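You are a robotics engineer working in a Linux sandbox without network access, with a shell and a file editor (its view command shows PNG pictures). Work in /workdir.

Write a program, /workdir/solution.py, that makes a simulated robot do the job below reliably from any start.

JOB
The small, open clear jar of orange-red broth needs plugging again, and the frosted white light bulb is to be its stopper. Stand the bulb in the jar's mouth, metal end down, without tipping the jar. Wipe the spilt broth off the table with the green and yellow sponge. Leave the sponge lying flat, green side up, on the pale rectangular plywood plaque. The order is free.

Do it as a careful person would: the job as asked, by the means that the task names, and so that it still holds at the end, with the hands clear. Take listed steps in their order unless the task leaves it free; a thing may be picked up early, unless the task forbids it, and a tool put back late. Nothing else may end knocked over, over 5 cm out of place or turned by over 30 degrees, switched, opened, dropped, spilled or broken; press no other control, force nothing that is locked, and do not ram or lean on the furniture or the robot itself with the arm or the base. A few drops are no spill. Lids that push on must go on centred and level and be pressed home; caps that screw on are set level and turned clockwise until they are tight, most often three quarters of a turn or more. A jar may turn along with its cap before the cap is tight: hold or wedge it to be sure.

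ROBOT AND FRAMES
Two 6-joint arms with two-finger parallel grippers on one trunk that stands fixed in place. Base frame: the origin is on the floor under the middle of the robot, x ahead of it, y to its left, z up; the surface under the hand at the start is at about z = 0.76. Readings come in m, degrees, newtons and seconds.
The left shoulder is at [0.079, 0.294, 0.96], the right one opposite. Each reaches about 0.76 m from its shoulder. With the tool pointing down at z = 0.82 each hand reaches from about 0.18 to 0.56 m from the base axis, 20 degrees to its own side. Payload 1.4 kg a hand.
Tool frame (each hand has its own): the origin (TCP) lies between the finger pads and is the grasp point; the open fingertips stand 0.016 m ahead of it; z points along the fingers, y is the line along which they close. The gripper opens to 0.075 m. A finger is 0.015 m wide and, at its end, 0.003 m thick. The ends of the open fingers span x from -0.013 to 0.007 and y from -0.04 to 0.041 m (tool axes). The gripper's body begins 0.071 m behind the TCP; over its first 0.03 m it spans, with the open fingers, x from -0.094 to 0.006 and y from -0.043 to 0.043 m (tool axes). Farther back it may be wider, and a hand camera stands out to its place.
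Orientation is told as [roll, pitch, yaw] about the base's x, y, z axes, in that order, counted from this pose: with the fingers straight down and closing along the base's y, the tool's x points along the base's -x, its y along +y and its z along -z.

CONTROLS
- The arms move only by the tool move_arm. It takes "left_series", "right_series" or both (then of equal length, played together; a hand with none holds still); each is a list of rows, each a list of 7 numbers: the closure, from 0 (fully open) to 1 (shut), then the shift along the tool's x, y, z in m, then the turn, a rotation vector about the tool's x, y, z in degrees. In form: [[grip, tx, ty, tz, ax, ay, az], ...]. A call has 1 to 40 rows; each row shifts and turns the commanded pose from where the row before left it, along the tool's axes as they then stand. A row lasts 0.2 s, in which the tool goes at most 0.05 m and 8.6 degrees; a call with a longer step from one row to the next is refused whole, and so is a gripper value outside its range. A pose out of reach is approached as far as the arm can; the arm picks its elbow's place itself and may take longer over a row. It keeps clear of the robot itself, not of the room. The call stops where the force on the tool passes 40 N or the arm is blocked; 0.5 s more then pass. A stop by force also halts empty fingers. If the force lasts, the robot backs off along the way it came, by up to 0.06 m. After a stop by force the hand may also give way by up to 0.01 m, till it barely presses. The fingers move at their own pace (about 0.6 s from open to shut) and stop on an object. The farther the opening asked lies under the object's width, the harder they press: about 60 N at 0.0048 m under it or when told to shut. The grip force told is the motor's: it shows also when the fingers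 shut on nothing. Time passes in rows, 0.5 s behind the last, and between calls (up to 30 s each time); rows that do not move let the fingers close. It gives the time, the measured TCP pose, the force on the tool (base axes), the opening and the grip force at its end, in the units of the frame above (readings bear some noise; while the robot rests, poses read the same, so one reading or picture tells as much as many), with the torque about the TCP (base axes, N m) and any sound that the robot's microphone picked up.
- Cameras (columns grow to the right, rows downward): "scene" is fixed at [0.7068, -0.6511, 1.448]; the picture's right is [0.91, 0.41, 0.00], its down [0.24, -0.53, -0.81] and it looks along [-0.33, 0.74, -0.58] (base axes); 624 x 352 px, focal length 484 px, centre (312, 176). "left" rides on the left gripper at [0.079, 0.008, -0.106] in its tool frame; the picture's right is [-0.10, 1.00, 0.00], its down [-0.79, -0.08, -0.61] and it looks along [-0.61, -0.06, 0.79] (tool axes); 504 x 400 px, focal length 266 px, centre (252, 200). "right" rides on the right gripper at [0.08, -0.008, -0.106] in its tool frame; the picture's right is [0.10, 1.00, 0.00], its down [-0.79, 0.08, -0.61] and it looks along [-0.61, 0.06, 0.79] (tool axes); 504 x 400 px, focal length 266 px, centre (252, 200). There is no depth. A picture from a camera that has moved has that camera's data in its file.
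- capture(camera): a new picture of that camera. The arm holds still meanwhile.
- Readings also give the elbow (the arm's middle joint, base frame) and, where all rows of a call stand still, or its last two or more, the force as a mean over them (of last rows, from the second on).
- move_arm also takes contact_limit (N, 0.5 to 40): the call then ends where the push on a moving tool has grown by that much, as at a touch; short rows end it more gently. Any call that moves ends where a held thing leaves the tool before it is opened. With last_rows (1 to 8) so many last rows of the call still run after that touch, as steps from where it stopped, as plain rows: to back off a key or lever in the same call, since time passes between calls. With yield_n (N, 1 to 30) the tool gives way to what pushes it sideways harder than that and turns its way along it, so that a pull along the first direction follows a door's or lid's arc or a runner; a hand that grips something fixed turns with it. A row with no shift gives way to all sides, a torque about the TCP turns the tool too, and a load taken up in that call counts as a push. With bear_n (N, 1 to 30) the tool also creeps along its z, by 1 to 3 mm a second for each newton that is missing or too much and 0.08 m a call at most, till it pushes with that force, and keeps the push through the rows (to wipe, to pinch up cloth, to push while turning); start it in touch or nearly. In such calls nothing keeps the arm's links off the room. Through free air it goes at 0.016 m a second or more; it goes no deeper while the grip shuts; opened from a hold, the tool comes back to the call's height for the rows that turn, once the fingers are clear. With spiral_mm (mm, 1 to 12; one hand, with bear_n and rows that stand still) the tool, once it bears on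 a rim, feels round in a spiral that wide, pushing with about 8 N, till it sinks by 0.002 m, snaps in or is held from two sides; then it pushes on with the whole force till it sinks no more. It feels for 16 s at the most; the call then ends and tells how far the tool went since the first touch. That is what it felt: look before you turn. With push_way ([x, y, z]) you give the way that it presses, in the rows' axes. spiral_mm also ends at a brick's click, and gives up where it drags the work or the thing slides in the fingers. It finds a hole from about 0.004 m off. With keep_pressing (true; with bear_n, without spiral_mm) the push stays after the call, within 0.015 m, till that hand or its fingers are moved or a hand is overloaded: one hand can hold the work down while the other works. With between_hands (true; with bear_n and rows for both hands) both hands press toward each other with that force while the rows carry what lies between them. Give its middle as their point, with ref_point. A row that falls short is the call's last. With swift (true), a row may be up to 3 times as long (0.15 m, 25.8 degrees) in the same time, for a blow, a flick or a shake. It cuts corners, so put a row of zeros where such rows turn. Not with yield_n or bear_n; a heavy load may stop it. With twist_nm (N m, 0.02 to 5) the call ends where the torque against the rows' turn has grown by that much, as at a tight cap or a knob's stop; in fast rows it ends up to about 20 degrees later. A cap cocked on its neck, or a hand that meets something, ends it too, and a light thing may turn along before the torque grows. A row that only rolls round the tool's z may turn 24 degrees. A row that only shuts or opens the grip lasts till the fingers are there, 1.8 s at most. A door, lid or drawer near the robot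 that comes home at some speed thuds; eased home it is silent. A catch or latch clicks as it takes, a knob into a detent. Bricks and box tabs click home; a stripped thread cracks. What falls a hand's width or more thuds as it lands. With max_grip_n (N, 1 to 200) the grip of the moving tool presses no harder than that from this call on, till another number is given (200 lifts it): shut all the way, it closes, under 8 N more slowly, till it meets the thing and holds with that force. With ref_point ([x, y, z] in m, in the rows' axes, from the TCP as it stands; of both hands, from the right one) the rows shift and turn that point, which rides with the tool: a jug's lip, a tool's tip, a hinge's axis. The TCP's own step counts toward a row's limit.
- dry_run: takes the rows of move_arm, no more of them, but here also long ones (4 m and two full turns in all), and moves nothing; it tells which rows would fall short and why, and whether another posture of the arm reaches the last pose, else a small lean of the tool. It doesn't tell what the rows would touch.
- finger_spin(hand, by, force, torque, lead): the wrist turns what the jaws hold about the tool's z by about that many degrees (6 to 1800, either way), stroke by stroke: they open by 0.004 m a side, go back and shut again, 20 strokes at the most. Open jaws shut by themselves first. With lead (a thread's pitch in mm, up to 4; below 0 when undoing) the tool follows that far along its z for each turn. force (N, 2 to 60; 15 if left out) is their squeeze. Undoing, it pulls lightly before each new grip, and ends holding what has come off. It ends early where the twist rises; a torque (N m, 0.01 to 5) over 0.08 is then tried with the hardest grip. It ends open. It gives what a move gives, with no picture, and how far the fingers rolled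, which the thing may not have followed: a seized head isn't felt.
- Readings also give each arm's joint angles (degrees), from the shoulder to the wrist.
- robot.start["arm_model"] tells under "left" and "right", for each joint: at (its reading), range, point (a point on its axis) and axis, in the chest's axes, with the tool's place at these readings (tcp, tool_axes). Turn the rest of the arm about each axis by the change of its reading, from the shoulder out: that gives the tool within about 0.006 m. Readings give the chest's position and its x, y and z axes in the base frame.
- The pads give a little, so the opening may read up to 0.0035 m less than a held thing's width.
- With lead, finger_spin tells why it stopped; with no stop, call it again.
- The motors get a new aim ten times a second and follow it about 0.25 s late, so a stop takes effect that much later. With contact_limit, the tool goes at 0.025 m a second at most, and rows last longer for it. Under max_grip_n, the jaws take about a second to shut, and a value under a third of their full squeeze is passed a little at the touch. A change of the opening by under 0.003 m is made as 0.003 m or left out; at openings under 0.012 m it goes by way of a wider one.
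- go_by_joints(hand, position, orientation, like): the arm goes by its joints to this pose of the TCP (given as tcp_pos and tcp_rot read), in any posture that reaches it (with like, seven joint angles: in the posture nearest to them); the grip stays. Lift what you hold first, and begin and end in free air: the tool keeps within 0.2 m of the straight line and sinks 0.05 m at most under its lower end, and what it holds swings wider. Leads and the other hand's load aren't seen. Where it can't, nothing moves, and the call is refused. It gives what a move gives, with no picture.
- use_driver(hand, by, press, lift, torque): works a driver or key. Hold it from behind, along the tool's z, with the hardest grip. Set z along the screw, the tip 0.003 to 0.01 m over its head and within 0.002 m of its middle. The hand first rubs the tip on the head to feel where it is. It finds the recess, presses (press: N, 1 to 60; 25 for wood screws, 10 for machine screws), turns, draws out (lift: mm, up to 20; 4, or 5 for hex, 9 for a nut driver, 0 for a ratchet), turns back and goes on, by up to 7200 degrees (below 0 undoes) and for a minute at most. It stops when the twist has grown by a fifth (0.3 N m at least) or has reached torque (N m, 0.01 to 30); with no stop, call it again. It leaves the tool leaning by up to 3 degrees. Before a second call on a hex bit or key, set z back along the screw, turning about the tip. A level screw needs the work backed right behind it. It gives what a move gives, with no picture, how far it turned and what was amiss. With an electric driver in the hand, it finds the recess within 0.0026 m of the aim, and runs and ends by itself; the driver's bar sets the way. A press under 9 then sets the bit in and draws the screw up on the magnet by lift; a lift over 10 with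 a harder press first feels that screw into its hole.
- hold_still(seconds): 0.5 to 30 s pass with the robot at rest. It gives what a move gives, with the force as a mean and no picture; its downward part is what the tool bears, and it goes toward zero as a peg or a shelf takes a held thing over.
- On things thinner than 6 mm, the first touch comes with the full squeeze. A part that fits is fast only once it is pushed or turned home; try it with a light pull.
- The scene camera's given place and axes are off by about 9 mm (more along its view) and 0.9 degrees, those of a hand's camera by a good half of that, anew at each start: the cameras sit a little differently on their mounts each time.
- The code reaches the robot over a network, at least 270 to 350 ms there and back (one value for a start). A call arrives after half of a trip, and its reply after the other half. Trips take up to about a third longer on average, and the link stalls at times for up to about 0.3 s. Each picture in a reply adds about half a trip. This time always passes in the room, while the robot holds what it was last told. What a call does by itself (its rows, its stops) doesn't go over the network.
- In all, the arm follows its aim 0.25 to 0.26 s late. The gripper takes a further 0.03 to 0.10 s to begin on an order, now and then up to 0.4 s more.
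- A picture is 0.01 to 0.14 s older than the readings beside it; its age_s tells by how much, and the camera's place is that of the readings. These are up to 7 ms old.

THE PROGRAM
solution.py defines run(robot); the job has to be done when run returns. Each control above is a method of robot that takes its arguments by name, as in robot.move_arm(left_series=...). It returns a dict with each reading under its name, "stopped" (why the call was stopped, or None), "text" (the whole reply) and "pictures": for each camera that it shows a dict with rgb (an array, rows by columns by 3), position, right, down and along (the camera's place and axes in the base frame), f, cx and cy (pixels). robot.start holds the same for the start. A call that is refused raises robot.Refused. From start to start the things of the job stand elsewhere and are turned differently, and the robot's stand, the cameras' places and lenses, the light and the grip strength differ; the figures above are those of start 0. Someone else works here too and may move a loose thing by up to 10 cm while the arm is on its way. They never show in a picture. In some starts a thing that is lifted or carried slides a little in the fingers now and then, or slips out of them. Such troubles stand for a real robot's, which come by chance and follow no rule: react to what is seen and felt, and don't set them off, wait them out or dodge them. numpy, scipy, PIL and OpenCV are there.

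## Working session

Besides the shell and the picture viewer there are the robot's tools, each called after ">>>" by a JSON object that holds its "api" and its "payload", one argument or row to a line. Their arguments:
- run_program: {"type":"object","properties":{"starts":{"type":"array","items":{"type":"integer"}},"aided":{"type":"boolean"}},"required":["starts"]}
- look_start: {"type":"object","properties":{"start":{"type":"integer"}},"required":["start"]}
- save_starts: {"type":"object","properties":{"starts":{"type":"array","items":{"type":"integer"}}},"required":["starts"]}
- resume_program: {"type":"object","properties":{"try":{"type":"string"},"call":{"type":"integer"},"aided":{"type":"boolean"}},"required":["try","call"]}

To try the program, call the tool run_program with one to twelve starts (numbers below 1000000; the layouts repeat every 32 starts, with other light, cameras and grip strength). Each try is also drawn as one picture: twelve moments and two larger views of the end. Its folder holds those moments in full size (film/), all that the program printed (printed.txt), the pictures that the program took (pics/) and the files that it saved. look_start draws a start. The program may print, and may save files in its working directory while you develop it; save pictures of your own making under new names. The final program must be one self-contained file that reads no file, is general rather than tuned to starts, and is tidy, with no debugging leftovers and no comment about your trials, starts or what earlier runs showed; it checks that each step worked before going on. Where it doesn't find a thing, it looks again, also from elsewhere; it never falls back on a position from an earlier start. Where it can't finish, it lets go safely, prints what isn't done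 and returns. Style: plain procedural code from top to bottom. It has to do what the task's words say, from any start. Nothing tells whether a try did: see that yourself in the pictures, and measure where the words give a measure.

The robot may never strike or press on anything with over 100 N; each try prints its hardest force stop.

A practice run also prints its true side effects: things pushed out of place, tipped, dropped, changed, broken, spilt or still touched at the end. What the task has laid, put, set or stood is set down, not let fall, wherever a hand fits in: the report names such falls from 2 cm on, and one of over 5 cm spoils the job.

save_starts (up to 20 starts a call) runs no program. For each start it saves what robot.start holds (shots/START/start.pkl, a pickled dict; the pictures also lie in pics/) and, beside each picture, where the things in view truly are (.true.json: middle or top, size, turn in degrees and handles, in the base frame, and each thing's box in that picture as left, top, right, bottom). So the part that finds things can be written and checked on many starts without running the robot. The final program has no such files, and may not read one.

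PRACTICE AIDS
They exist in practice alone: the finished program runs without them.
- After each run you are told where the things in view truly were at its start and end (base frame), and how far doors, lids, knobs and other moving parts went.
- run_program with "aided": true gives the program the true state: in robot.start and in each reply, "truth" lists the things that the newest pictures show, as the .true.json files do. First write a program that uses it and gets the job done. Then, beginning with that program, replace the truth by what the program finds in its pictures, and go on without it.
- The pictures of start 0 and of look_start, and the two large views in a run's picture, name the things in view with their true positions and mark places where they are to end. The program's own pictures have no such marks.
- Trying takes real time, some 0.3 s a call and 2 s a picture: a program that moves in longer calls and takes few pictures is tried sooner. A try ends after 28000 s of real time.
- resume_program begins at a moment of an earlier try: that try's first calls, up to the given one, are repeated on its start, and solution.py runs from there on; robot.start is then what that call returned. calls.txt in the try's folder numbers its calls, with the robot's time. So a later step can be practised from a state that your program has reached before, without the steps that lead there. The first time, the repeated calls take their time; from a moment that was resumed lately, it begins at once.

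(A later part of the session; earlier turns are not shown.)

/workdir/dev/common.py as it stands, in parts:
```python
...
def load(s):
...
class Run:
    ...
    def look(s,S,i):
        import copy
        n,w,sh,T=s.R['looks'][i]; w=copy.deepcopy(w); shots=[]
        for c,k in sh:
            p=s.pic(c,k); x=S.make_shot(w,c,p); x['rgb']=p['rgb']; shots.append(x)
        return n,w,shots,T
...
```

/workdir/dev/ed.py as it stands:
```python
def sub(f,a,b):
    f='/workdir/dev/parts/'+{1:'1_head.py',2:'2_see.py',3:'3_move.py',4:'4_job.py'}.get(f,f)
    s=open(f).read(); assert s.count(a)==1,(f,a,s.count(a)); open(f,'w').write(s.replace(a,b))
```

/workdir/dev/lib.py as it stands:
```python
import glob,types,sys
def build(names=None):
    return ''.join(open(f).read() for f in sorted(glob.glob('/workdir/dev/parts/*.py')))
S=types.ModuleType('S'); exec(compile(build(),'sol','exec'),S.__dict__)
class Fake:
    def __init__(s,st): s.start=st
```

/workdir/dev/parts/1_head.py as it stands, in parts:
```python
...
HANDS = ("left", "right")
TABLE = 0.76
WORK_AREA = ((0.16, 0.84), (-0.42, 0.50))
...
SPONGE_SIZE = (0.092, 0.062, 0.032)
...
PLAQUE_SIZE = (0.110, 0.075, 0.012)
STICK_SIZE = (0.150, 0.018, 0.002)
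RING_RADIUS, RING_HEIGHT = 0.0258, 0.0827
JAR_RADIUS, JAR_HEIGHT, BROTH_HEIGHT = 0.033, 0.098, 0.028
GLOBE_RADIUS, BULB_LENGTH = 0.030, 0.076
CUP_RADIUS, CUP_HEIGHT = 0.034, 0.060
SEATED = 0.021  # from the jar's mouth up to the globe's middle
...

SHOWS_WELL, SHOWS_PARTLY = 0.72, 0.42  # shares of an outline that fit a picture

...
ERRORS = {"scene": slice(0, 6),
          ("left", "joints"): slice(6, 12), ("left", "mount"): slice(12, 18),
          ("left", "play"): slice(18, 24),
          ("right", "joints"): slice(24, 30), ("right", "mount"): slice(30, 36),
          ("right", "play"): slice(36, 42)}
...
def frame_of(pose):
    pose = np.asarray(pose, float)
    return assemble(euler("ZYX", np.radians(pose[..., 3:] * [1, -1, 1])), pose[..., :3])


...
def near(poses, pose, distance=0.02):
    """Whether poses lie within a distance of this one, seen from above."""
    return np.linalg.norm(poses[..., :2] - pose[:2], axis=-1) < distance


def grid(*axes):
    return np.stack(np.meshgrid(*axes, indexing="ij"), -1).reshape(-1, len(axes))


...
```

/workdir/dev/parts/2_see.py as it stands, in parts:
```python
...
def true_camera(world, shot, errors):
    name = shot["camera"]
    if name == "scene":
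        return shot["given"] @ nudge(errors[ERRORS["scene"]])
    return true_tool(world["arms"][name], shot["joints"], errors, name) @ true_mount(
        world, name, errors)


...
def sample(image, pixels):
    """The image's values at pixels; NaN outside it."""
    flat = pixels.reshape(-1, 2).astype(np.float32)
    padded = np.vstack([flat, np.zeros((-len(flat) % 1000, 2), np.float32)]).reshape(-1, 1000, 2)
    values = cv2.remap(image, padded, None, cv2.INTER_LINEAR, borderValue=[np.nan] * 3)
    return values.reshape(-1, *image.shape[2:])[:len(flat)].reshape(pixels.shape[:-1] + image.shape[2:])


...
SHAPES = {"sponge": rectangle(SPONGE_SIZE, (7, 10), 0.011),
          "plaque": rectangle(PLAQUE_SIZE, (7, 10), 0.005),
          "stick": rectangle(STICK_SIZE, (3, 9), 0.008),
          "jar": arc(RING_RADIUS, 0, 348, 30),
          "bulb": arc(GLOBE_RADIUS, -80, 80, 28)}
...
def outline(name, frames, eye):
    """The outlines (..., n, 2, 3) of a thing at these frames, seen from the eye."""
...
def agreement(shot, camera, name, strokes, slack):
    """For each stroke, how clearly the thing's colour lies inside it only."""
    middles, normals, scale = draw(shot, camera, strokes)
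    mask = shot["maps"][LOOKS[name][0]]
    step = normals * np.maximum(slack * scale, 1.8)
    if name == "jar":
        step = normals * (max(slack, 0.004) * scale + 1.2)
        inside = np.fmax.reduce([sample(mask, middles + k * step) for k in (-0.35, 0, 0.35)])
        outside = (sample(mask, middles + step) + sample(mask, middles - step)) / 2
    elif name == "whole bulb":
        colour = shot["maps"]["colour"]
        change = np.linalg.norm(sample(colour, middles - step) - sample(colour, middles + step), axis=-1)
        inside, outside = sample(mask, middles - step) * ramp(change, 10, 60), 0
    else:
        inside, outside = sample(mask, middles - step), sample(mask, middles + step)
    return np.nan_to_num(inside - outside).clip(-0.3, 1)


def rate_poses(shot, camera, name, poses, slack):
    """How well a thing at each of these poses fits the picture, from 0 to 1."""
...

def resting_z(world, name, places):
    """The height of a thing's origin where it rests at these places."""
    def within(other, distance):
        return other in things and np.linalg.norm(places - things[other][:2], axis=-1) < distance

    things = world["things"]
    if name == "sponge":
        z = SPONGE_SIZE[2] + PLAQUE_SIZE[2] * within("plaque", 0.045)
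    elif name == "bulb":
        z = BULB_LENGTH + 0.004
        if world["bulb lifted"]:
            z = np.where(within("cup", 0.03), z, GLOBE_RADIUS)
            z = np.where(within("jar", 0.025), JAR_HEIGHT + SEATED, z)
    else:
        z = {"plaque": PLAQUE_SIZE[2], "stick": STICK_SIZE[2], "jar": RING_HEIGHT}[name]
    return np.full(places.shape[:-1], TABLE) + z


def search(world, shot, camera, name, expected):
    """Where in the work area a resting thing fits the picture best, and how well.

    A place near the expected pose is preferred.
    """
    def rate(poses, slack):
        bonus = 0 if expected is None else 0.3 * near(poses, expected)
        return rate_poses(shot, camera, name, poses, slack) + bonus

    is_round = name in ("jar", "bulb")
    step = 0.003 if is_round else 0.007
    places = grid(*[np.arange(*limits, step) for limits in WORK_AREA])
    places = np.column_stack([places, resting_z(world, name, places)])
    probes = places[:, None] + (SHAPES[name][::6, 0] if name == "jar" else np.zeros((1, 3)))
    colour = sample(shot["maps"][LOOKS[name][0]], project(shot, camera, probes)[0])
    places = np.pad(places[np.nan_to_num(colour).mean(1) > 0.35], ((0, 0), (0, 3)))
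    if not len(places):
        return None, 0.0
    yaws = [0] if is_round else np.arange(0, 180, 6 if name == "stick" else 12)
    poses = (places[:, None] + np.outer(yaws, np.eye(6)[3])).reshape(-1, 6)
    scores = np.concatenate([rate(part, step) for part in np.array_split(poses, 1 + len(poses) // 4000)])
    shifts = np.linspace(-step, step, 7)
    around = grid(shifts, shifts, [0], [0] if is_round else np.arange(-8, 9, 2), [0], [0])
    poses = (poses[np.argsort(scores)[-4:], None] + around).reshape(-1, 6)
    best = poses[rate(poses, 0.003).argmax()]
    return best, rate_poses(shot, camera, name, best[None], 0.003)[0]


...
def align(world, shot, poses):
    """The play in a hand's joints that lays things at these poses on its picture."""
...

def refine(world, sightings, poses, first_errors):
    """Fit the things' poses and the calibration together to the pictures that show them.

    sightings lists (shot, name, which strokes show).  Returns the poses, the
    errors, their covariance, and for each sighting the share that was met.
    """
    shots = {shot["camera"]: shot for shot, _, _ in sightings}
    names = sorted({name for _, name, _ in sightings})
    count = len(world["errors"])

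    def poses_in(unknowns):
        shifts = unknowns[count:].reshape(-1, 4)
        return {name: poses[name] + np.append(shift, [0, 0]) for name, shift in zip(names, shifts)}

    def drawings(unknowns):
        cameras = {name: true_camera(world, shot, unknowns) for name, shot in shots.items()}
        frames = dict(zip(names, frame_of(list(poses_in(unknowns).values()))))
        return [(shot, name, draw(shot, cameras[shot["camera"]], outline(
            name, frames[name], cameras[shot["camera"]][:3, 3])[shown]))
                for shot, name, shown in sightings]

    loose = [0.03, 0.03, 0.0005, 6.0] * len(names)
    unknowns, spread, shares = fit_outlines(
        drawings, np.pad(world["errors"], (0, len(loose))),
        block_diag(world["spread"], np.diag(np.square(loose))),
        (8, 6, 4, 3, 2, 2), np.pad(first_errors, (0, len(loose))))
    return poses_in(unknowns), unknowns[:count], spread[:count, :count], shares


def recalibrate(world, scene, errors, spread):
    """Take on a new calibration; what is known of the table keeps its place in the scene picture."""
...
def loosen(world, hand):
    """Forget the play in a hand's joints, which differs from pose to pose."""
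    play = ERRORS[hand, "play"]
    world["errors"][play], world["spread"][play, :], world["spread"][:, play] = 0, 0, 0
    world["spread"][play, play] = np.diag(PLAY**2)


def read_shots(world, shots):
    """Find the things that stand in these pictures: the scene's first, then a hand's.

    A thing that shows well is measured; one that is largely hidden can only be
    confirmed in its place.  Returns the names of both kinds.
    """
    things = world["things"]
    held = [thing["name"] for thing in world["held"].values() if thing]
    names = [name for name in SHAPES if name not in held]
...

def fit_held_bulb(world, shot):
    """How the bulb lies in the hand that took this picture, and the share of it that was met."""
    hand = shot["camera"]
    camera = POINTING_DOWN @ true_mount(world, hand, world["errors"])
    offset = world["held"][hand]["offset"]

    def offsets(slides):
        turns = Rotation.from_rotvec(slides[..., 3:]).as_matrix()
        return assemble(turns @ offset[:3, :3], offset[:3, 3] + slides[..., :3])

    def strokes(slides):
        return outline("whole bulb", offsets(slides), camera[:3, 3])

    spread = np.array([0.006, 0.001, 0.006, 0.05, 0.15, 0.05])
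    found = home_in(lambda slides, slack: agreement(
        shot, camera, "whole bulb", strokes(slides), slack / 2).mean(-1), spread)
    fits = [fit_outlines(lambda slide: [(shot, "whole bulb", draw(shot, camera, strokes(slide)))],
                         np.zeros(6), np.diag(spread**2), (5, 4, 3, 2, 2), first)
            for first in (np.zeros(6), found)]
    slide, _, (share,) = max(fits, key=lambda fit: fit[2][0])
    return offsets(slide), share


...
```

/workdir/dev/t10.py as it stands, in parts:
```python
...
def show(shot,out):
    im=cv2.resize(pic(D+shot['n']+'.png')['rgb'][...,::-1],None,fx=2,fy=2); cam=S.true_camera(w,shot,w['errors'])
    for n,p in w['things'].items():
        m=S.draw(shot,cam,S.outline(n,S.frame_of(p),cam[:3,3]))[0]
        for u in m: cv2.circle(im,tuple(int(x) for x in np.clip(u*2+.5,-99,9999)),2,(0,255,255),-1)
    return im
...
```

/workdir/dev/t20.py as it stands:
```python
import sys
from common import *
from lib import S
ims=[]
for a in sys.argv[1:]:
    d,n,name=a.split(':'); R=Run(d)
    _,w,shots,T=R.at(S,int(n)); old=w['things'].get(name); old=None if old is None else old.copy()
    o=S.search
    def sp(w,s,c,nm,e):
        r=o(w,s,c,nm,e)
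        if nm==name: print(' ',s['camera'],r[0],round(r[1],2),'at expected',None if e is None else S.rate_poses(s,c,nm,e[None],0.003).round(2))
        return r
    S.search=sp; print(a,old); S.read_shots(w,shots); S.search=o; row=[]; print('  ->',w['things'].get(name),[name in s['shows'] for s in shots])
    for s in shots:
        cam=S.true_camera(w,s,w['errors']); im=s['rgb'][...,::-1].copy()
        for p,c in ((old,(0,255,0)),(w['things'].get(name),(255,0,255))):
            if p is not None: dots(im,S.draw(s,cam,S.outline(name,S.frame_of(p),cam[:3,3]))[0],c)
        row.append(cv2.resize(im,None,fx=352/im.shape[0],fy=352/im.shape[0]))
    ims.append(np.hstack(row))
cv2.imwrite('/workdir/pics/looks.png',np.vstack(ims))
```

```bash
cd /workdir/dev; cat > t22.py <<'E'
import pickle,numpy as np,collections
O=pickle.load(open('/tmp/t21.pkl','rb')); print(len(O))
tg={'pick_sponge':'sp','lay_sponge':'pl','pick_bulb':'bu','seat_bulb':'ja'}
G=collections.defaultdict(list); k=0; last=None
for o in O:
    k=k+1 if (o['d'],o['st'])==last else 0; last=(o['d'],o['st'])
    if o['st'] in tg:
        t=tg[o['st']]; h=o['now'][-1][0]
        G[o['st'],k].append((o['sc'].get(('s',t),0),o['sc'].get((h,t),0),t in o['seen'],t in o['now'][-1],t in o['was'][-1]))
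for g,v in sorted(G.items()):
    v=np.array(v,float); print(g,len(v),'scene',np.percentile(v[:,0],[0,20,50]).round(2),'hand',np.percentile(v[:,1],[0,20,50,100]).round(2),'seen',v[:,2].sum(),'hand now/was',v[:,3].sum(),v[:,4].sum())
for o in O:
    j={k:round(v) for k,v in o['jump'].items() if v>9 and o['n']>7}; d={k:round(v) for k,v in o['dif'].items() if v>4}
    if j or d: print(o['d'],o['n'],o['st'],o['was'],o['now'],'jump',j,'dif',d)
E
python t22.py
```

```text
509
('lay_sponge', 0) 23 scene [0.72 0.89 0.99] hand [0.7  0.92 1.   1.  ] seen 23.0 hand now/was 22.0 23.0
('lay_sponge', 1) 23 scene [0.48 0.65 0.74] hand [0.15 0.26 0.36 1.  ] seen 23.0 hand now/was 1.0 7.0
('lay_sponge', 2) 3 scene [0.78 0.83 0.9 ] hand [0.22 0.49 0.9  1.  ] seen 3.0 hand now/was 2.0 2.0
('lay_sponge', 3) 2 scene [1. 1. 1.] hand [0.97 0.97 0.98 1.  ] seen 2.0 hand now/was 2.0 2.0
('lay_sponge', 4) 2 scene [0.69 0.69 0.7 ] hand [0.54 0.54 0.54 0.55] seen 2.0 hand now/was 0.0 1.0
('pick_bulb', 0) 22 scene [1. 1. 1.] hand [0.94 0.99 1.   1.  ] seen 22.0 hand now/was 22.0 22.0
('pick_bulb', 1) 22 scene [0.59 1.   1.  ] hand [0.83 0.94 0.97 1.  ] seen 22.0 hand now/was 22.0 22.0
('pick_bulb', 2) 11 scene [0.4  0.76 1.  ] hand [0.22 0.49 0.67 0.89] seen 11.0 hand now/was 5.0 9.0
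('pick_sponge', 0) 25 scene [0.56 1.   1.  ] hand [0.79 0.98 1.   1.  ] seen 25.0 hand now/was 25.0 25.0
('pick_sponge', 1) 25 scene [0.15 0.89 0.94] hand [0.99 1.   1.   1.  ] seen 25.0 hand now/was 25.0 25.0
('seat_bulb', 0) 23 scene [0.25 0.58 0.94] hand [0.63 0.83 0.94 1.  ] seen 23.0 hand now/was 21.0 23.0
('seat_bulb', 1) 23 scene [0.7  0.85 0.88] hand [0.15 0.31 0.47 0.84] seen 23.0 hand now/was 1.0 13.0
('seat_bulb', 2) 23 scene [0.59 0.72 0.79] hand [0.23 0.47 0.59 0.72] seen 23.0 hand now/was 1.0 19.0
('seat_bulb', 3) 1 scene [0.74 0.74 0.74] hand [0.63 0.63 0.63 0.63] seen 1.0 hand now/was 0.0 1.0
017_start100 77 pick_bulb ['s:bu,ja,sp,st', 'r:bu,st'] ['s:bu,ja,st', 'r:st'] jump {} dif {'sp': 13}
017_start100 88 seat_bulb ['s:ja,sp,st', 'r:ja,st'] ['s:ja,sp,st', 'r:ja,st'] jump {'sp': 14} dif {}
017_start102 99 seat_bulb ['s:ja,sp,st', 'r:ja,st'] ['s:ja,sp', 'r:st'] jump {} dif {'st': 5}
017_start103 28 wipe ['s:bu,ja,pl,st', 'l:ja,st'] ['s:bu,ja,pl', 'l:st'] jump {} dif {'st': 5}
017_start103 51 lay_sponge ['s:bu,ja,pl,st', 'l:pl,st'] ['s:bu,ja,pl', 'l:pl,st'] jump {} dif {'st': 7}
017_start103 61 release ['s:bu,ja,sp,st', 'l:bu,sp,st'] ['s:bu,ja,sp', 'l:sp,st'] jump {'st': 14} dif {'sp': 5, 'st': 13}
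017_start103 71 pick_bulb ['s:bu,ja,sp,st', 'r:bu,ja,sp,st'] ['s:bu,ja,sp', 'r:bu,sp,st'] jump {} dif {'st': 4}
017_start103 77 pick_bulb ['s:bu,sp,st', 'r:ja,sp'] ['s:bu,ja,sp', 'r:sp'] jump {} dif {'ja': 24}
017_start103 88 seat_bulb ['s:ja,sp,st', 'r:ja,st'] ['s:ja,sp', 'r:st'] jump {'st': 11, 'ja': 24} dif {'st': 9}
017_start103 113 release ['s:bu,ja,sp,st', 'r:bu,ja,st'] ['s:bu,sp', 'r:st'] jump {} dif {'st': 6}
017_start104 57 lay_sponge ['s:bu,ja,pl,st', 'l:bu,pl'] ['s:bu,ja,pl,st', 'l:'] jump {} dif {'pl': 27}
017_start104 61 lay_sponge ['s:bu,ja,pl,st', 'l:pl,st'] ['s:bu,ja,pl,st', 'l:pl,st'] jump {'pl': 27} dif {}
017_start106 76 look_around ['s:bu,ja,pl,st', 'l:bu,st'] ['s:bu,ja,pl', 'l:st'] jump {} dif {'st': 6}
017_start107 19 pick_sponge ['s:bu,ja,pl,sp,st', 'l:pl,sp,st'] ['s:bu,ja,pl,sp,st', 'l:pl,sp,st'] jump {'pl': 10} dif {}
017_start107 30 look_around ['s:bu,ja,pl,sp,st', 'l:ja,pl,sp'] ['s:bu,ja,pl,sp,st', 'l:pl'] jump {'pl': 10} dif {}
017_start107 37 pick_sponge ['s:bu,ja,pl,sp,st', 'l:pl,sp,st'] ['s:bu,ja,pl,sp,st', 'l:pl,sp,st'] jump {'pl': 11} dif {}
017_start107 46 wipe ['s:bu,ja,pl,st', 'l:bu,st'] ['s:bu,ja,st', 'l:st'] jump {} dif {'pl': 11}
017_start108 13 locate_spill ['s:bu,ja,pl,sp', 'l:ja,st'] ['s:bu,ja,pl,sp', 'l:st'] jump {'st': 9} dif {'ja': 6, 'sp': 6, 'bu': 5, 'pl': 5, 'st': 4}
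017_start108 52 lay_sponge ['s:bu,ja,pl,st', 'l:bu,pl'] ['s:bu,ja,pl,st', 'l:bu,pl'] jump {'st': 492} dif {}
017_start108 66 look_around ['s:bu,ja,sp,st', 'r:bu,ja,sp'] ['s:bu,ja,sp', 'r:bu,sp,st'] jump {'st': 495} dif {'st': 495}
017_start108 69 look_around ['s:bu,ja,sp,st', 'r:bu,ja'] ['s:bu,ja,sp', 'r:bu,ja,st'] jump {'st': 483} dif {'st': 485}
017_start108 75 pick_bulb ['s:bu,ja,sp,st', 'r:bu,ja'] ['s:bu,ja,sp', 'r:bu,ja,st'] jump {'st': 497} dif {'st': 498}
017_start108 79 pick_bulb ['s:bu,ja,sp,st', 'r:bu,ja'] ['s:bu,ja,sp', 'r:bu,st'] jump {'st': 492} dif {'st': 492}
017_start109 4 look_around ['s:bu,ja,pl,sp', 'l:bu,pl,st'] ['s:bu,ja,pl,sp', 'l:bu,pl,st'] jump {} dif {'st': 4}
017_start109 16 pick_sponge ['s:bu,ja,pl,sp', 'l:sp,st'] ['s:bu,ja,pl,sp', 'l:sp,st'] jump {'st': 199} dif {}
017_start109 19 pick_sponge ['s:bu,ja,pl', 'l:sp,st'] ['s:bu,ja,pl', 'l:sp,st'] jump {'st': 66} dif {}
017_start109 46 wipe ['s:bu,ja', 'l:bu,st'] ['s:bu,ja', 'l:bu,pl,st'] jump {'st': 138} dif {}
017_start109 66 look_around ['s:bu,ja,sp', 'r:bu,ja,sp,st'] ['s:bu,ja,sp', 'r:bu,ja,sp,st'] jump {'st': 16} dif {}
017_start109 69 look_around ['s:bu,ja,sp', 'r:bu,sp,st'] ['s:bu,ja,sp', 'r:bu,sp,st'] jump {'st': 14} dif {}
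017_start110 63 release ['s:bu,ja,sp,st', 'l:sp'] ['s:bu,ja,sp,st', 'l:sp'] jump {'sp': 12} dif {}
017_start110 97 seat_bulb ['s:ja,sp,st', 'r:ja,st'] ['s:ja,sp', 'r:st'] jump {'st': 11} dif {'st': 10}
017_start110 104 seat_bulb ['s:ja,sp,st', 'r:ja,st'] ['s:sp', 'r:st'] jump {} dif {'st': 6}
017_start126 47 wipe ['s:bu,ja,pl', 'l:bu,st'] ['s:bu,ja,pl', 'l:st'] jump {'st': 9} dif {}
017_start126 53 lay_sponge ['s:bu,ja,pl', 'l:bu,pl,st'] ['s:bu,ja', 'l:bu,st'] jump {'st': 9} dif {}
017_start126 64 look_around ['s:bu,ja,sp', 'r:bu,ja,sp,st'] ['s:bu,ja,sp', 'r:bu,sp,st'] jump {'st': 11} dif {'st': 7}
017_start126 95 seat_bulb ['s:ja,sp', 'r:ja,st'] ['s:ja', 'r:st'] jump {} dif {'st': 6}
015_start21 4 look_around ['s:bu,ja,pl,sp', 'l:bu,ja,sp,st'] ['s:bu,ja,pl,sp', 'l:bu,ja,st'] jump {} dif {'st': 7}
015_start21 68 look_around ['s:bu,ja,sp', 'r:bu,ja,sp,st'] ['s:bu,ja,sp', 'r:bu,ja,sp,st'] jump {'st': 9} dif {}
015_start23 13 locate_spill ['s:bu,ja,pl', 'l:st'] ['s:bu,ja,pl', 'l:st'] jump {'st': 17} dif {}
015_start23 16 pick_sponge ['s:bu,ja,pl,sp', 'l:sp,st'] ['s:bu,ja,pl,sp', 'l:sp,st'] jump {'st': 15} dif {}
015_start23 50 wipe ['s:bu,ja', 'l:bu,st'] ['s:bu,ja', 'l:st'] jump {'st': 10} dif {'st': 4}
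015_start23 56 lay_sponge ['s:bu,ja', 'l:pl'] ['s:bu,ja', 'l:'] jump {} dif {'pl': 23}
015_start23 62 lay_sponge ['s:bu,ja,pl', 'l:bu,pl'] ['s:bu,ja,pl', 'l:bu,pl'] jump {'pl': 23} dif {}
015_start25 13 locate_spill ['s:bu,ja,pl,sp,st', 'l:ja,st'] ['s:bu,ja,pl,sp,st', 'l:'] jump {} dif {'ja': 7, 'sp': 7, 'bu': 6, 'pl': 6, 'st': 9}
015_start25 68 look_around ['s:bu,ja,sp,st', 'r:bu,ja,sp,st'] ['s:bu,ja,sp,st', 'r:bu,sp,st'] jump {'st': 24} dif {}
015_start25 71 look_around ['s:bu,ja,sp,st', 'r:bu,ja,sp,st'] ['s:bu,ja,sp,st', 'r:bu'] jump {'st': 22} dif {}
015_start27 65 look_around ['s:bu,ja,st', 'r:bu,ja,sp,st'] ['s:bu,ja,st', 'r:bu,ja,sp'] jump {} dif {'st': 36}
015_start27 68 look_around ['s:ja,st', 'r:bu,ja,st'] ['s:ja,st', 'r:bu,ja,st'] jump {'st': 35} dif {}
015_start29 13 locate_spill ['s:bu,ja,sp', 'l:ja,st'] ['s:bu,ja,sp', 'l:st'] jump {} dif {'ja': 4, 'sp': 4, 'st': 4}
015_start29 52 lay_sponge ['s:bu,ja,pl', 'l:pl,st'] ['s:bu,ja,pl', 'l:pl'] jump {} dif {'st': 16}
015_start29 55 lay_sponge ['s:bu,ja,pl', 'l:st'] ['s:bu,ja,pl', 'l:st'] jump {'st': 20} dif {}
015_start29 66 look_around ['s:bu,ja,sp', 'r:bu,ja,sp,st'] ['s:bu,ja,sp', 'r:bu,sp,st'] jump {} dif {'st': 6}
015_start29 75 pick_bulb ['s:bu,ja,sp', 'r:bu,st'] ['s:bu,ja,sp', 'r:bu,st'] jump {'st': 19} dif {'st': 18}
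015_start29 94 seat_bulb ['s:ja,sp', 'r:ja,st'] ['s:ja,sp', 'r:st'] jump {} dif {'st': 7}
015_start29 103 seat_bulb ['s:ja,sp', 'r:ja,st'] ['s:ja,sp', 'r:st'] jump {} dif {'st': 4}
015_start30 76 seat_bulb ['s:bu,ja,pl,st', 'l:ja'] ['s:bu,st', 'l:'] jump {} dif {'bu': 116}
015_start30 90 release ['s:bu,pl,st', 'l:bu'] ['s:bu,st', 'l:bu'] jump {'bu': 115} dif {}
015_start30 93 look_around ['s:pl,st', 'l:bu,pl,st'] ['s:bu,st', 'l:pl,st'] jump {} dif {'bu': 23}
015_start30 96 look_around ['s:bu,pl,st', 'l:pl,st'] ['s:bu,st', 'l:pl,st'] jump {'bu': 22} dif {}
015_start31 13 locate_spill ['s:bu,ja,pl,sp,st', 'l:st'] ['s:bu,ja,pl,sp,st', 'l:st'] jump {'st': 13} dif {}
015_start31 16 pick_sponge ['s:bu,ja,pl,st', 'l:ja,pl,sp,st'] ['s:bu,ja,pl,st', 'l:pl,sp,st'] jump {'st': 16} dif {}
```

```bash
cd /workdir; for d in runs/017_*; do grep -m1 bulbfit $d/log.txt | tr -s ' ' | cut -c1-60; done; cd dev; python t20.py 017_start107:19:plaque 017_start108:52:stick 017_start109:16:stick
```

```text
[84] bulbfit 0.90 [-0.1 -0. -5.8] [ 0. -0.] true tilt None
[87] bulbfit 0.80 [ 2.6 0.2 -7.2] [-2. 1.] true tilt None
[91] bulbfit 0.98 [ 4.4 0.2 -7.7] [-0. -1.] true tilt None
[84] bulbfit 0.86 [ 1. 0.1 -5.7] [-0. -0.] true tilt None
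[98] bulbfit 0.92 [-0.6 0.1 -5.7] [1. 0.] true tilt None
[84] bulbfit 0.84 [ 0.6 0.1 -7.9] [ 1. -0.] true tilt None
[105] bulbfit 0.78 [-3.8 0.1 -5.3] [-0. 0.] true tilt None
[86] bulbfit 0.86 [-4.9 0.2 -4.2] [ 1. -0.] true tilt None
[85] bulbfit 0.82 [-3.1 0.2 -5.1] [ 0. -0.] true tilt None
[87] bulbfit 0.84 [-0.3 0.3 -5.2] [0. 0.] true tilt None
[86] bulbfit 0.90 [ 1.3 0.1 -5.5] [-1. 0.] true tilt None
017_start107:19:plaque [0.3866 0.1142 0.7719 6.8515 0.     0.    ]
  scene [0.3887 0.1143 0.772  6.     0.     0.    ] 0.97 at expected [0.98]
  left [0.377  0.1143 0.772  6.     0.     0.    ] 0.74 at expected [0.67]
  -> [0.3764 0.113  0.7718 6.5406 0.     0.    ] [True, True]
017_start108:52:stick [  0.6616   0.0606   0.762  156.6904   0.       0.    ]
  scene [  0.1763   0.0233   0.762  162.       0.       0.    ] 0.78 at expected [0.15]
  left [  0.657   0.063   0.762 160.      0.      0.   ] 0.68 at expected [0.]
  -> [  0.171    0.0241   0.762  159.5935   0.       0.    ] [True, False]
017_start109:16:stick [  0.6178   0.1237   0.762  158.4165   0.       0.    ]
  scene [ 0.1997 -0.4177  0.762  88.      0.      0.    ] 0.6 at expected [0.]
  left [  0.804    0.1913   0.762  146.       0.       0.    ] 0.74 at expected [-0.]
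  -> [  0.8047   0.1923   0.762  144.5212   0.       0.    ] [False, True]
```

View /workdir/pics/looks.png

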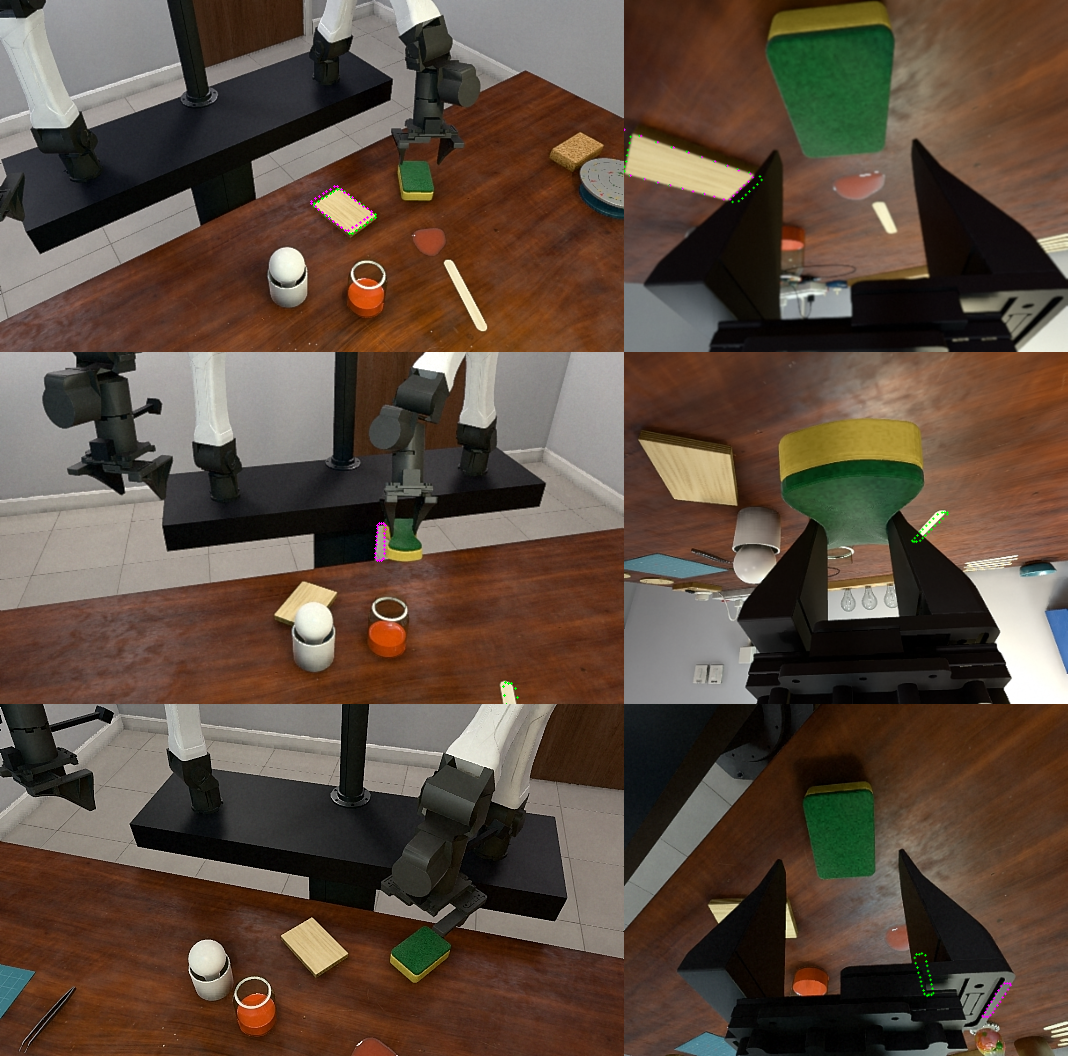

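```bash
cd /workdir/dev; python - <<'E'
from ed import sub
s=open('parts/2_see.py').read()
a=s.index('def read_shots'); b=s.index('def fit_held_bulb')
s=s[:a]+'''def spot_things(world, shots, names):
    """First guesses: the things' poses, the errors, and (shot, name, which strokes show).

    A thing that shows well is placed anew; one that is largely hidden is only
    looked for where it was.  Also returns the names of the first kind.
    """
    poses = {name: world["things"][name] for name in names if name in world["things"]}
    errors, scores, finds, sightings = world["errors"].copy(), {}, {}, []
    for shot in shots:
        if shot["camera"] in HANDS:
            errors[ERRORS[shot["camera"], "play"]] = align(world, shot, poses) if poses else 0
        camera = true_camera(world, shot, errors)
        for name in names:
            pose, score = search(world, shot, camera, name, poses.get(name))
            if score > SHOWS_WHOLLY:
                finds[shot["camera"], name] = pose
            agrees = score > SHOWS_WHOLLY and name in poses and near(pose, poses[name])
            if agrees or score > scores.get(name, SHOWS_WELL):
                poses[name], scores[name] = pose, score
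    for shot in shots:
        camera = true_camera(world, shot, errors)
        for name, pose in poses.items():
            own = finds.get((shot["camera"], name), pose)
            strokes = outline(name, frame_of(own if near(own, pose) else pose), camera[:3, 3])
            shown = agreement(shot, camera, name, strokes, 0.004) > 0.3
            if shown.mean() > SHOWS_PARTLY:
                sightings.append((shot, name, shown))
    return poses, errors, sightings, set(scores)


def read_shots(world, shots):
    """Measure the things that stand in these pictures: the scene's first, then a hand's.

    Returns the names of those that show.
    """
    for shot in shots[1:]:
        loosen(world, shot["camera"])
    held = [thing["name"] for thing in world["held"].values() if thing]
    poses, errors, sightings, placed = spot_things(
        world, shots, [name for name in SHAPES if name not in held])
    while sightings:
        fitted, new_errors, spread, shares = refine(world, sightings, poses, placed, errors)
        if min(shares) >= 0.5:
            recalibrate(world, shots[0], new_errors, spread)
            world["things"].update(fitted)
            break
        del sightings[int(np.argmin(shares))]
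    for shot in shots:
        shot["shows"] = {name for source, name, _ in sightings if source is shot}
    if "bulb" in world["things"] and not world["bulb lifted"]:
        world["things"]["cup"] = world["things"]["bulb"].copy()
    if len(shots) > 1 and len(shots[0]["shows"] & shots[1]["shows"]) > 1:
        world["aligned"].add(shots[1]["camera"])
    return {name for _, name, _ in sightings}


'''+s[b:]
open('parts/2_see.py','w').write(s)
sub(2,'def refine(world, sightings, poses, first_errors):','def refine(world, sightings, poses, placed, first_errors):')
sub(2,'''    sightings lists (shot, name, which strokes show).  Returns the poses, the
    errors, their covariance, and for each sighting the share that was met.
''','''    Only the things that were placed anew may shift far.  Returns the poses, the
    errors, their covariance, and for each sighting the share that was met.
''')
sub(2,'''    loose = [0.03, 0.03, 0.0005, 6.0] * len(names)
''','''    loose = np.ravel([[0.03, 0.03, 0.0005, 6.0] if name in placed else [0.002, 0.002, 0.0005, 1.0]
                      for name in names])
''')
sub(2,'0.3 * near(poses, expected)','0.15 * near(poses, expected)')
sub(2,'''        inside, outside = sample(mask, middles - step), sample(mask, middles + step)
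''','''        inside, outside = sample(mask, middles - step), sample(mask, middles + step)
    if name == "stick":
        inside = inside * sample(shot["maps"]["table"], middles + 1.5 * step)
''')
sub(1,'SHOWS_WELL, SHOWS_PARTLY = 0.72, 0.42  # shares of an outline that fit a picture','SHOWS_WHOLLY, SHOWS_WELL, SHOWS_PARTLY = 0.85, 0.72, 0.4  # shares of an outline')
E
cat > t23.py <<'E'
from common import *
from lib import S
ims=[]; 
for d in sorted(glob.glob('/workdir/runs/01[57]_*')):
    R=Run(os.path.basename(d)); o=[]
    for i,l in enumerate(R.R['looks']):
        if not l[1]['bulb lifted']: continue
        n,w,shots,T=R.look(S,i)
        for s in shots:
            cam=S.true_camera(w,s,w['errors']); c=w['things']['cup']; P=c+S.grid(*[np.arange(-.03,.031,.002)]*2,[0],[0],[0],[0])
            P=P[S.near(P,c,0.03)]; r=S.rate_poses(s,cam,'bulb',P,0.003); o.append(s['camera'][0]+'%.2f'%r.max())
    print(d[-12:],*o)
E
python t23.py
```

```text
/015_start21 s0.75 r0.24 s0.75 r0.02 s0.75 r0.02 s0.75 r0.11
/015_start22 s0.78 r0.29 s0.78 r0.11 s0.77 r0.07 s0.78 r0.10
/015_start23 s0.79 r0.00 s0.81 r0.00 s0.80 r0.00 s0.79 r0.00
/015_start24 s0.71 r0.00 s0.73 r0.00 s0.71 r0.00 s0.72 r0.00
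/015_start25 s0.84 r0.01 s0.87 r0.00 s0.85 r0.00 s0.85 r0.01
/015_start26 s0.79 r0.48 s0.79 r0.21 s0.79 r0.14 s0.79 r0.23
/015_start27 s0.76 r0.00 s0.80 r0.00 s0.81 r0.00 s0.80 r0.00
/015_start28 s0.80 r0.19 s0.80 r0.00 s0.79 r0.00 s0.80 r0.28
/015_start29 s0.42 r0.07 s0.33 r0.00 s0.20 r0.00 s0.47 r0.13
/015_start30
/015_start31 s0.89 r0.00 s0.88 r0.00 s0.87 r0.00 s0.87 r0.00
/015_start46 s0.48 r0.00 s0.91 r0.00 s0.92 r0.00 s0.79 r0.00
017_start100 s0.77 r0.00 s0.77 r0.00 s0.76 r0.00 s0.77 r0.00
017_start101 s0.58 r0.00 s0.82 r0.00 s0.83 r0.00 s0.84 r0.00
017_start102 s0.90 r0.04 s0.86 r0.00 s0.86 r0.00 s0.85 r0.19
017_start103 s0.87 r0.00 s0.89 r0.00 s0.65 r0.00 s0.36 r0.00 s0.64 r0.00
017_start104 s0.92 r0.00 s0.92 r0.00 s0.91 r0.00 s0.92 r0.00
017_start105 s0.85 r0.25 s0.82 r0.00 s0.83 r0.00 s0.83 r0.40
017_start106
017_start107 s0.81 r0.00 s0.79 r0.00 s0.79 r0.00 s0.81 r0.00
017_start108 s0.70 r0.35 s0.70 r0.00 s0.70 r0.00 s0.70 r0.38
017_start109 s0.56 r0.03 s0.70 r0.00 s0.79 r0.01 s0.83 r0.16
017_start110 s0.91 r0.00 s0.90 r0.00 s0.90 r0.00 s0.89 r0.00
017_start126 s0.38 r0.06 s0.41 r0.00 s0.93 r0.00 s0.49 r0.16
```

```bash
cd /workdir/dev; python - <<'E'
from ed import sub
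s=open('parts/2_see.py').read()
a=s.index('def resting_z'); b=s.index('def search')
s=s[:a]+'''def resting_places(world, name, step):
    """The places where a thing's origin can be while it rests."""
    things = world["things"]
    places = grid(*[np.arange(*limits, step) for limits in WORK_AREA], [TABLE])
    if name == "bulb" and world["bulb lifted"]:
        heights = np.full(len(places), GLOBE_RADIUS)
        for holder, height in (("cup", GLOBE_IN_CUP), ("jar", JAR_HEIGHT + SEATED)):
            heights[near(places, things[holder], 0.056)] = np.nan
            heights[near(places, things[holder], 0.008)] = height
    else:
        heights = {"sponge": SPONGE_SIZE[2], "plaque": PLAQUE_SIZE[2], "stick": STICK_SIZE[2],
                   "jar": RING_HEIGHT, "bulb": GLOBE_IN_CUP}[name]
    if name == "sponge" and "plaque" in things:
        heights = heights + PLAQUE_SIZE[2] * near(places, things["plaque"], 0.045)
    places[:, 2] += heights
    return places[np.isfinite(places[:, 2])]


'''+s[b:]
open('parts/2_see.py','w').write(s)
sub(2,'''    places = grid(*[np.arange(*limits, step) for limits in WORK_AREA])
    places = np.column_stack([places, resting_z(world, name, places)])
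''','''    places = resting_places(world, name, step)
''')
sub(1,'''GLOBE_RADIUS, BULB_LENGTH = 0.030, 0.076
''','''GLOBE_RADIUS, GLOBE_IN_CUP = 0.030, 0.080
''')
E
grep -n BULB_LENGTH parts/*.py; cat > t23.py <<'E'
from common import *
from lib import S
ims=[]; 
for d in sorted(glob.glob('/workdir/runs/01[57]_*')):
    R=Run(os.path.basename(d)); o=[]
    for i,l in enumerate(R.R['looks']):
        if not l[1]['bulb lifted']: continue
        n,w,shots,T=R.look(S,i)
        for s in shots:
            cam=S.true_camera(w,s,w['errors']); p,sc=S.search(w,s,cam,'bulb',None)
            if sc>0.5: o.append(s['camera'][0]+'%.2f'%sc+('J' if S.near(p,w['things']['jar']) else 'C' if S.near(p,w['things']['cup']) else '(%d)'%(np.linalg.norm((p-w['things']['cup'])[:2])*1e3)))
        o.append('|')
    print(d[-12:],*o)
E
python t23.py
```

```text
/015_start21 s0.66(307) | s0.62(244) | s0.70(246) | s1.00J r1.00J |
/015_start22 s0.85(517) | s0.64(631) | s0.84(580) | s1.00J r0.98J |
/015_start23 s0.75(217) | s0.70(148) | s0.70(118) | s1.00J r0.96J |
/015_start24 s0.73(635) r0.53(711) | s0.54(478) r0.52(667) | s0.61(638) | s1.00J r0.95J |
/015_start25 s0.79(324) | s0.88(408) | s0.87(380) | s1.00J r0.90J |
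/015_start26 s0.62(385) r0.53(639) | s0.91(491) r0.57(657) | s0.91(414) | s1.00J r1.00J |
/015_start27 s0.70(576) r0.54(694) | s0.53(499) r0.62(711) | s0.79(615) | s0.99(282) r0.95J |
/015_start28 s0.88(369) | s0.89(474) | s0.69(433) r0.51(720) | s1.00J r0.95J |
/015_start29 s0.85(257) | s0.82(141) | s0.88(88) | s0.72J r0.96J |
/015_start30
/015_start31 | s0.64(253) | s0.61(211) | s1.00J r0.97J |
/015_start46 s0.65(292) | s0.95C | s0.96C | s1.00J r0.94J |
017_start100 s0.86(348) | s0.87(393) | s0.84(436) | s1.00J r0.83J |
017_start101 s0.64(218) r0.53(706) | s0.90(371) r0.51(654) | s0.96(334) | s1.00J r1.00J |
017_start102 s0.63(389) | s0.72(492) | s0.73(453) | s1.00J r0.96J |
017_start103 s0.66(348) | s0.84(59) | s0.67(306) | s0.90(88) | s1.00J r0.69J |
017_start104 s0.86(367) r0.50(276) | s0.77(482) | s0.79(574) | s1.00J r0.90J |
017_start105 s0.66(432) | s0.73(523) | s0.75(461) | s1.00J r0.74J |
017_start106
017_start107 s0.72(108) | s0.82(339) | s0.60(305) | s1.00J r0.94J |
017_start108 s0.82(290) | s0.61(276) | s0.61(432) | s0.96J r1.00J |
017_start109 s0.90(138) | s0.93(79) | s0.91(69) r0.50(698) | s0.87J r1.00J |
017_start110 s0.67(363) | s0.64(514) | s0.65(467) | s1.00J r0.97J |
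017_start126 s0.68(219) | s0.77(114) | s0.80(63) | s0.73(273) r1.00J |
```

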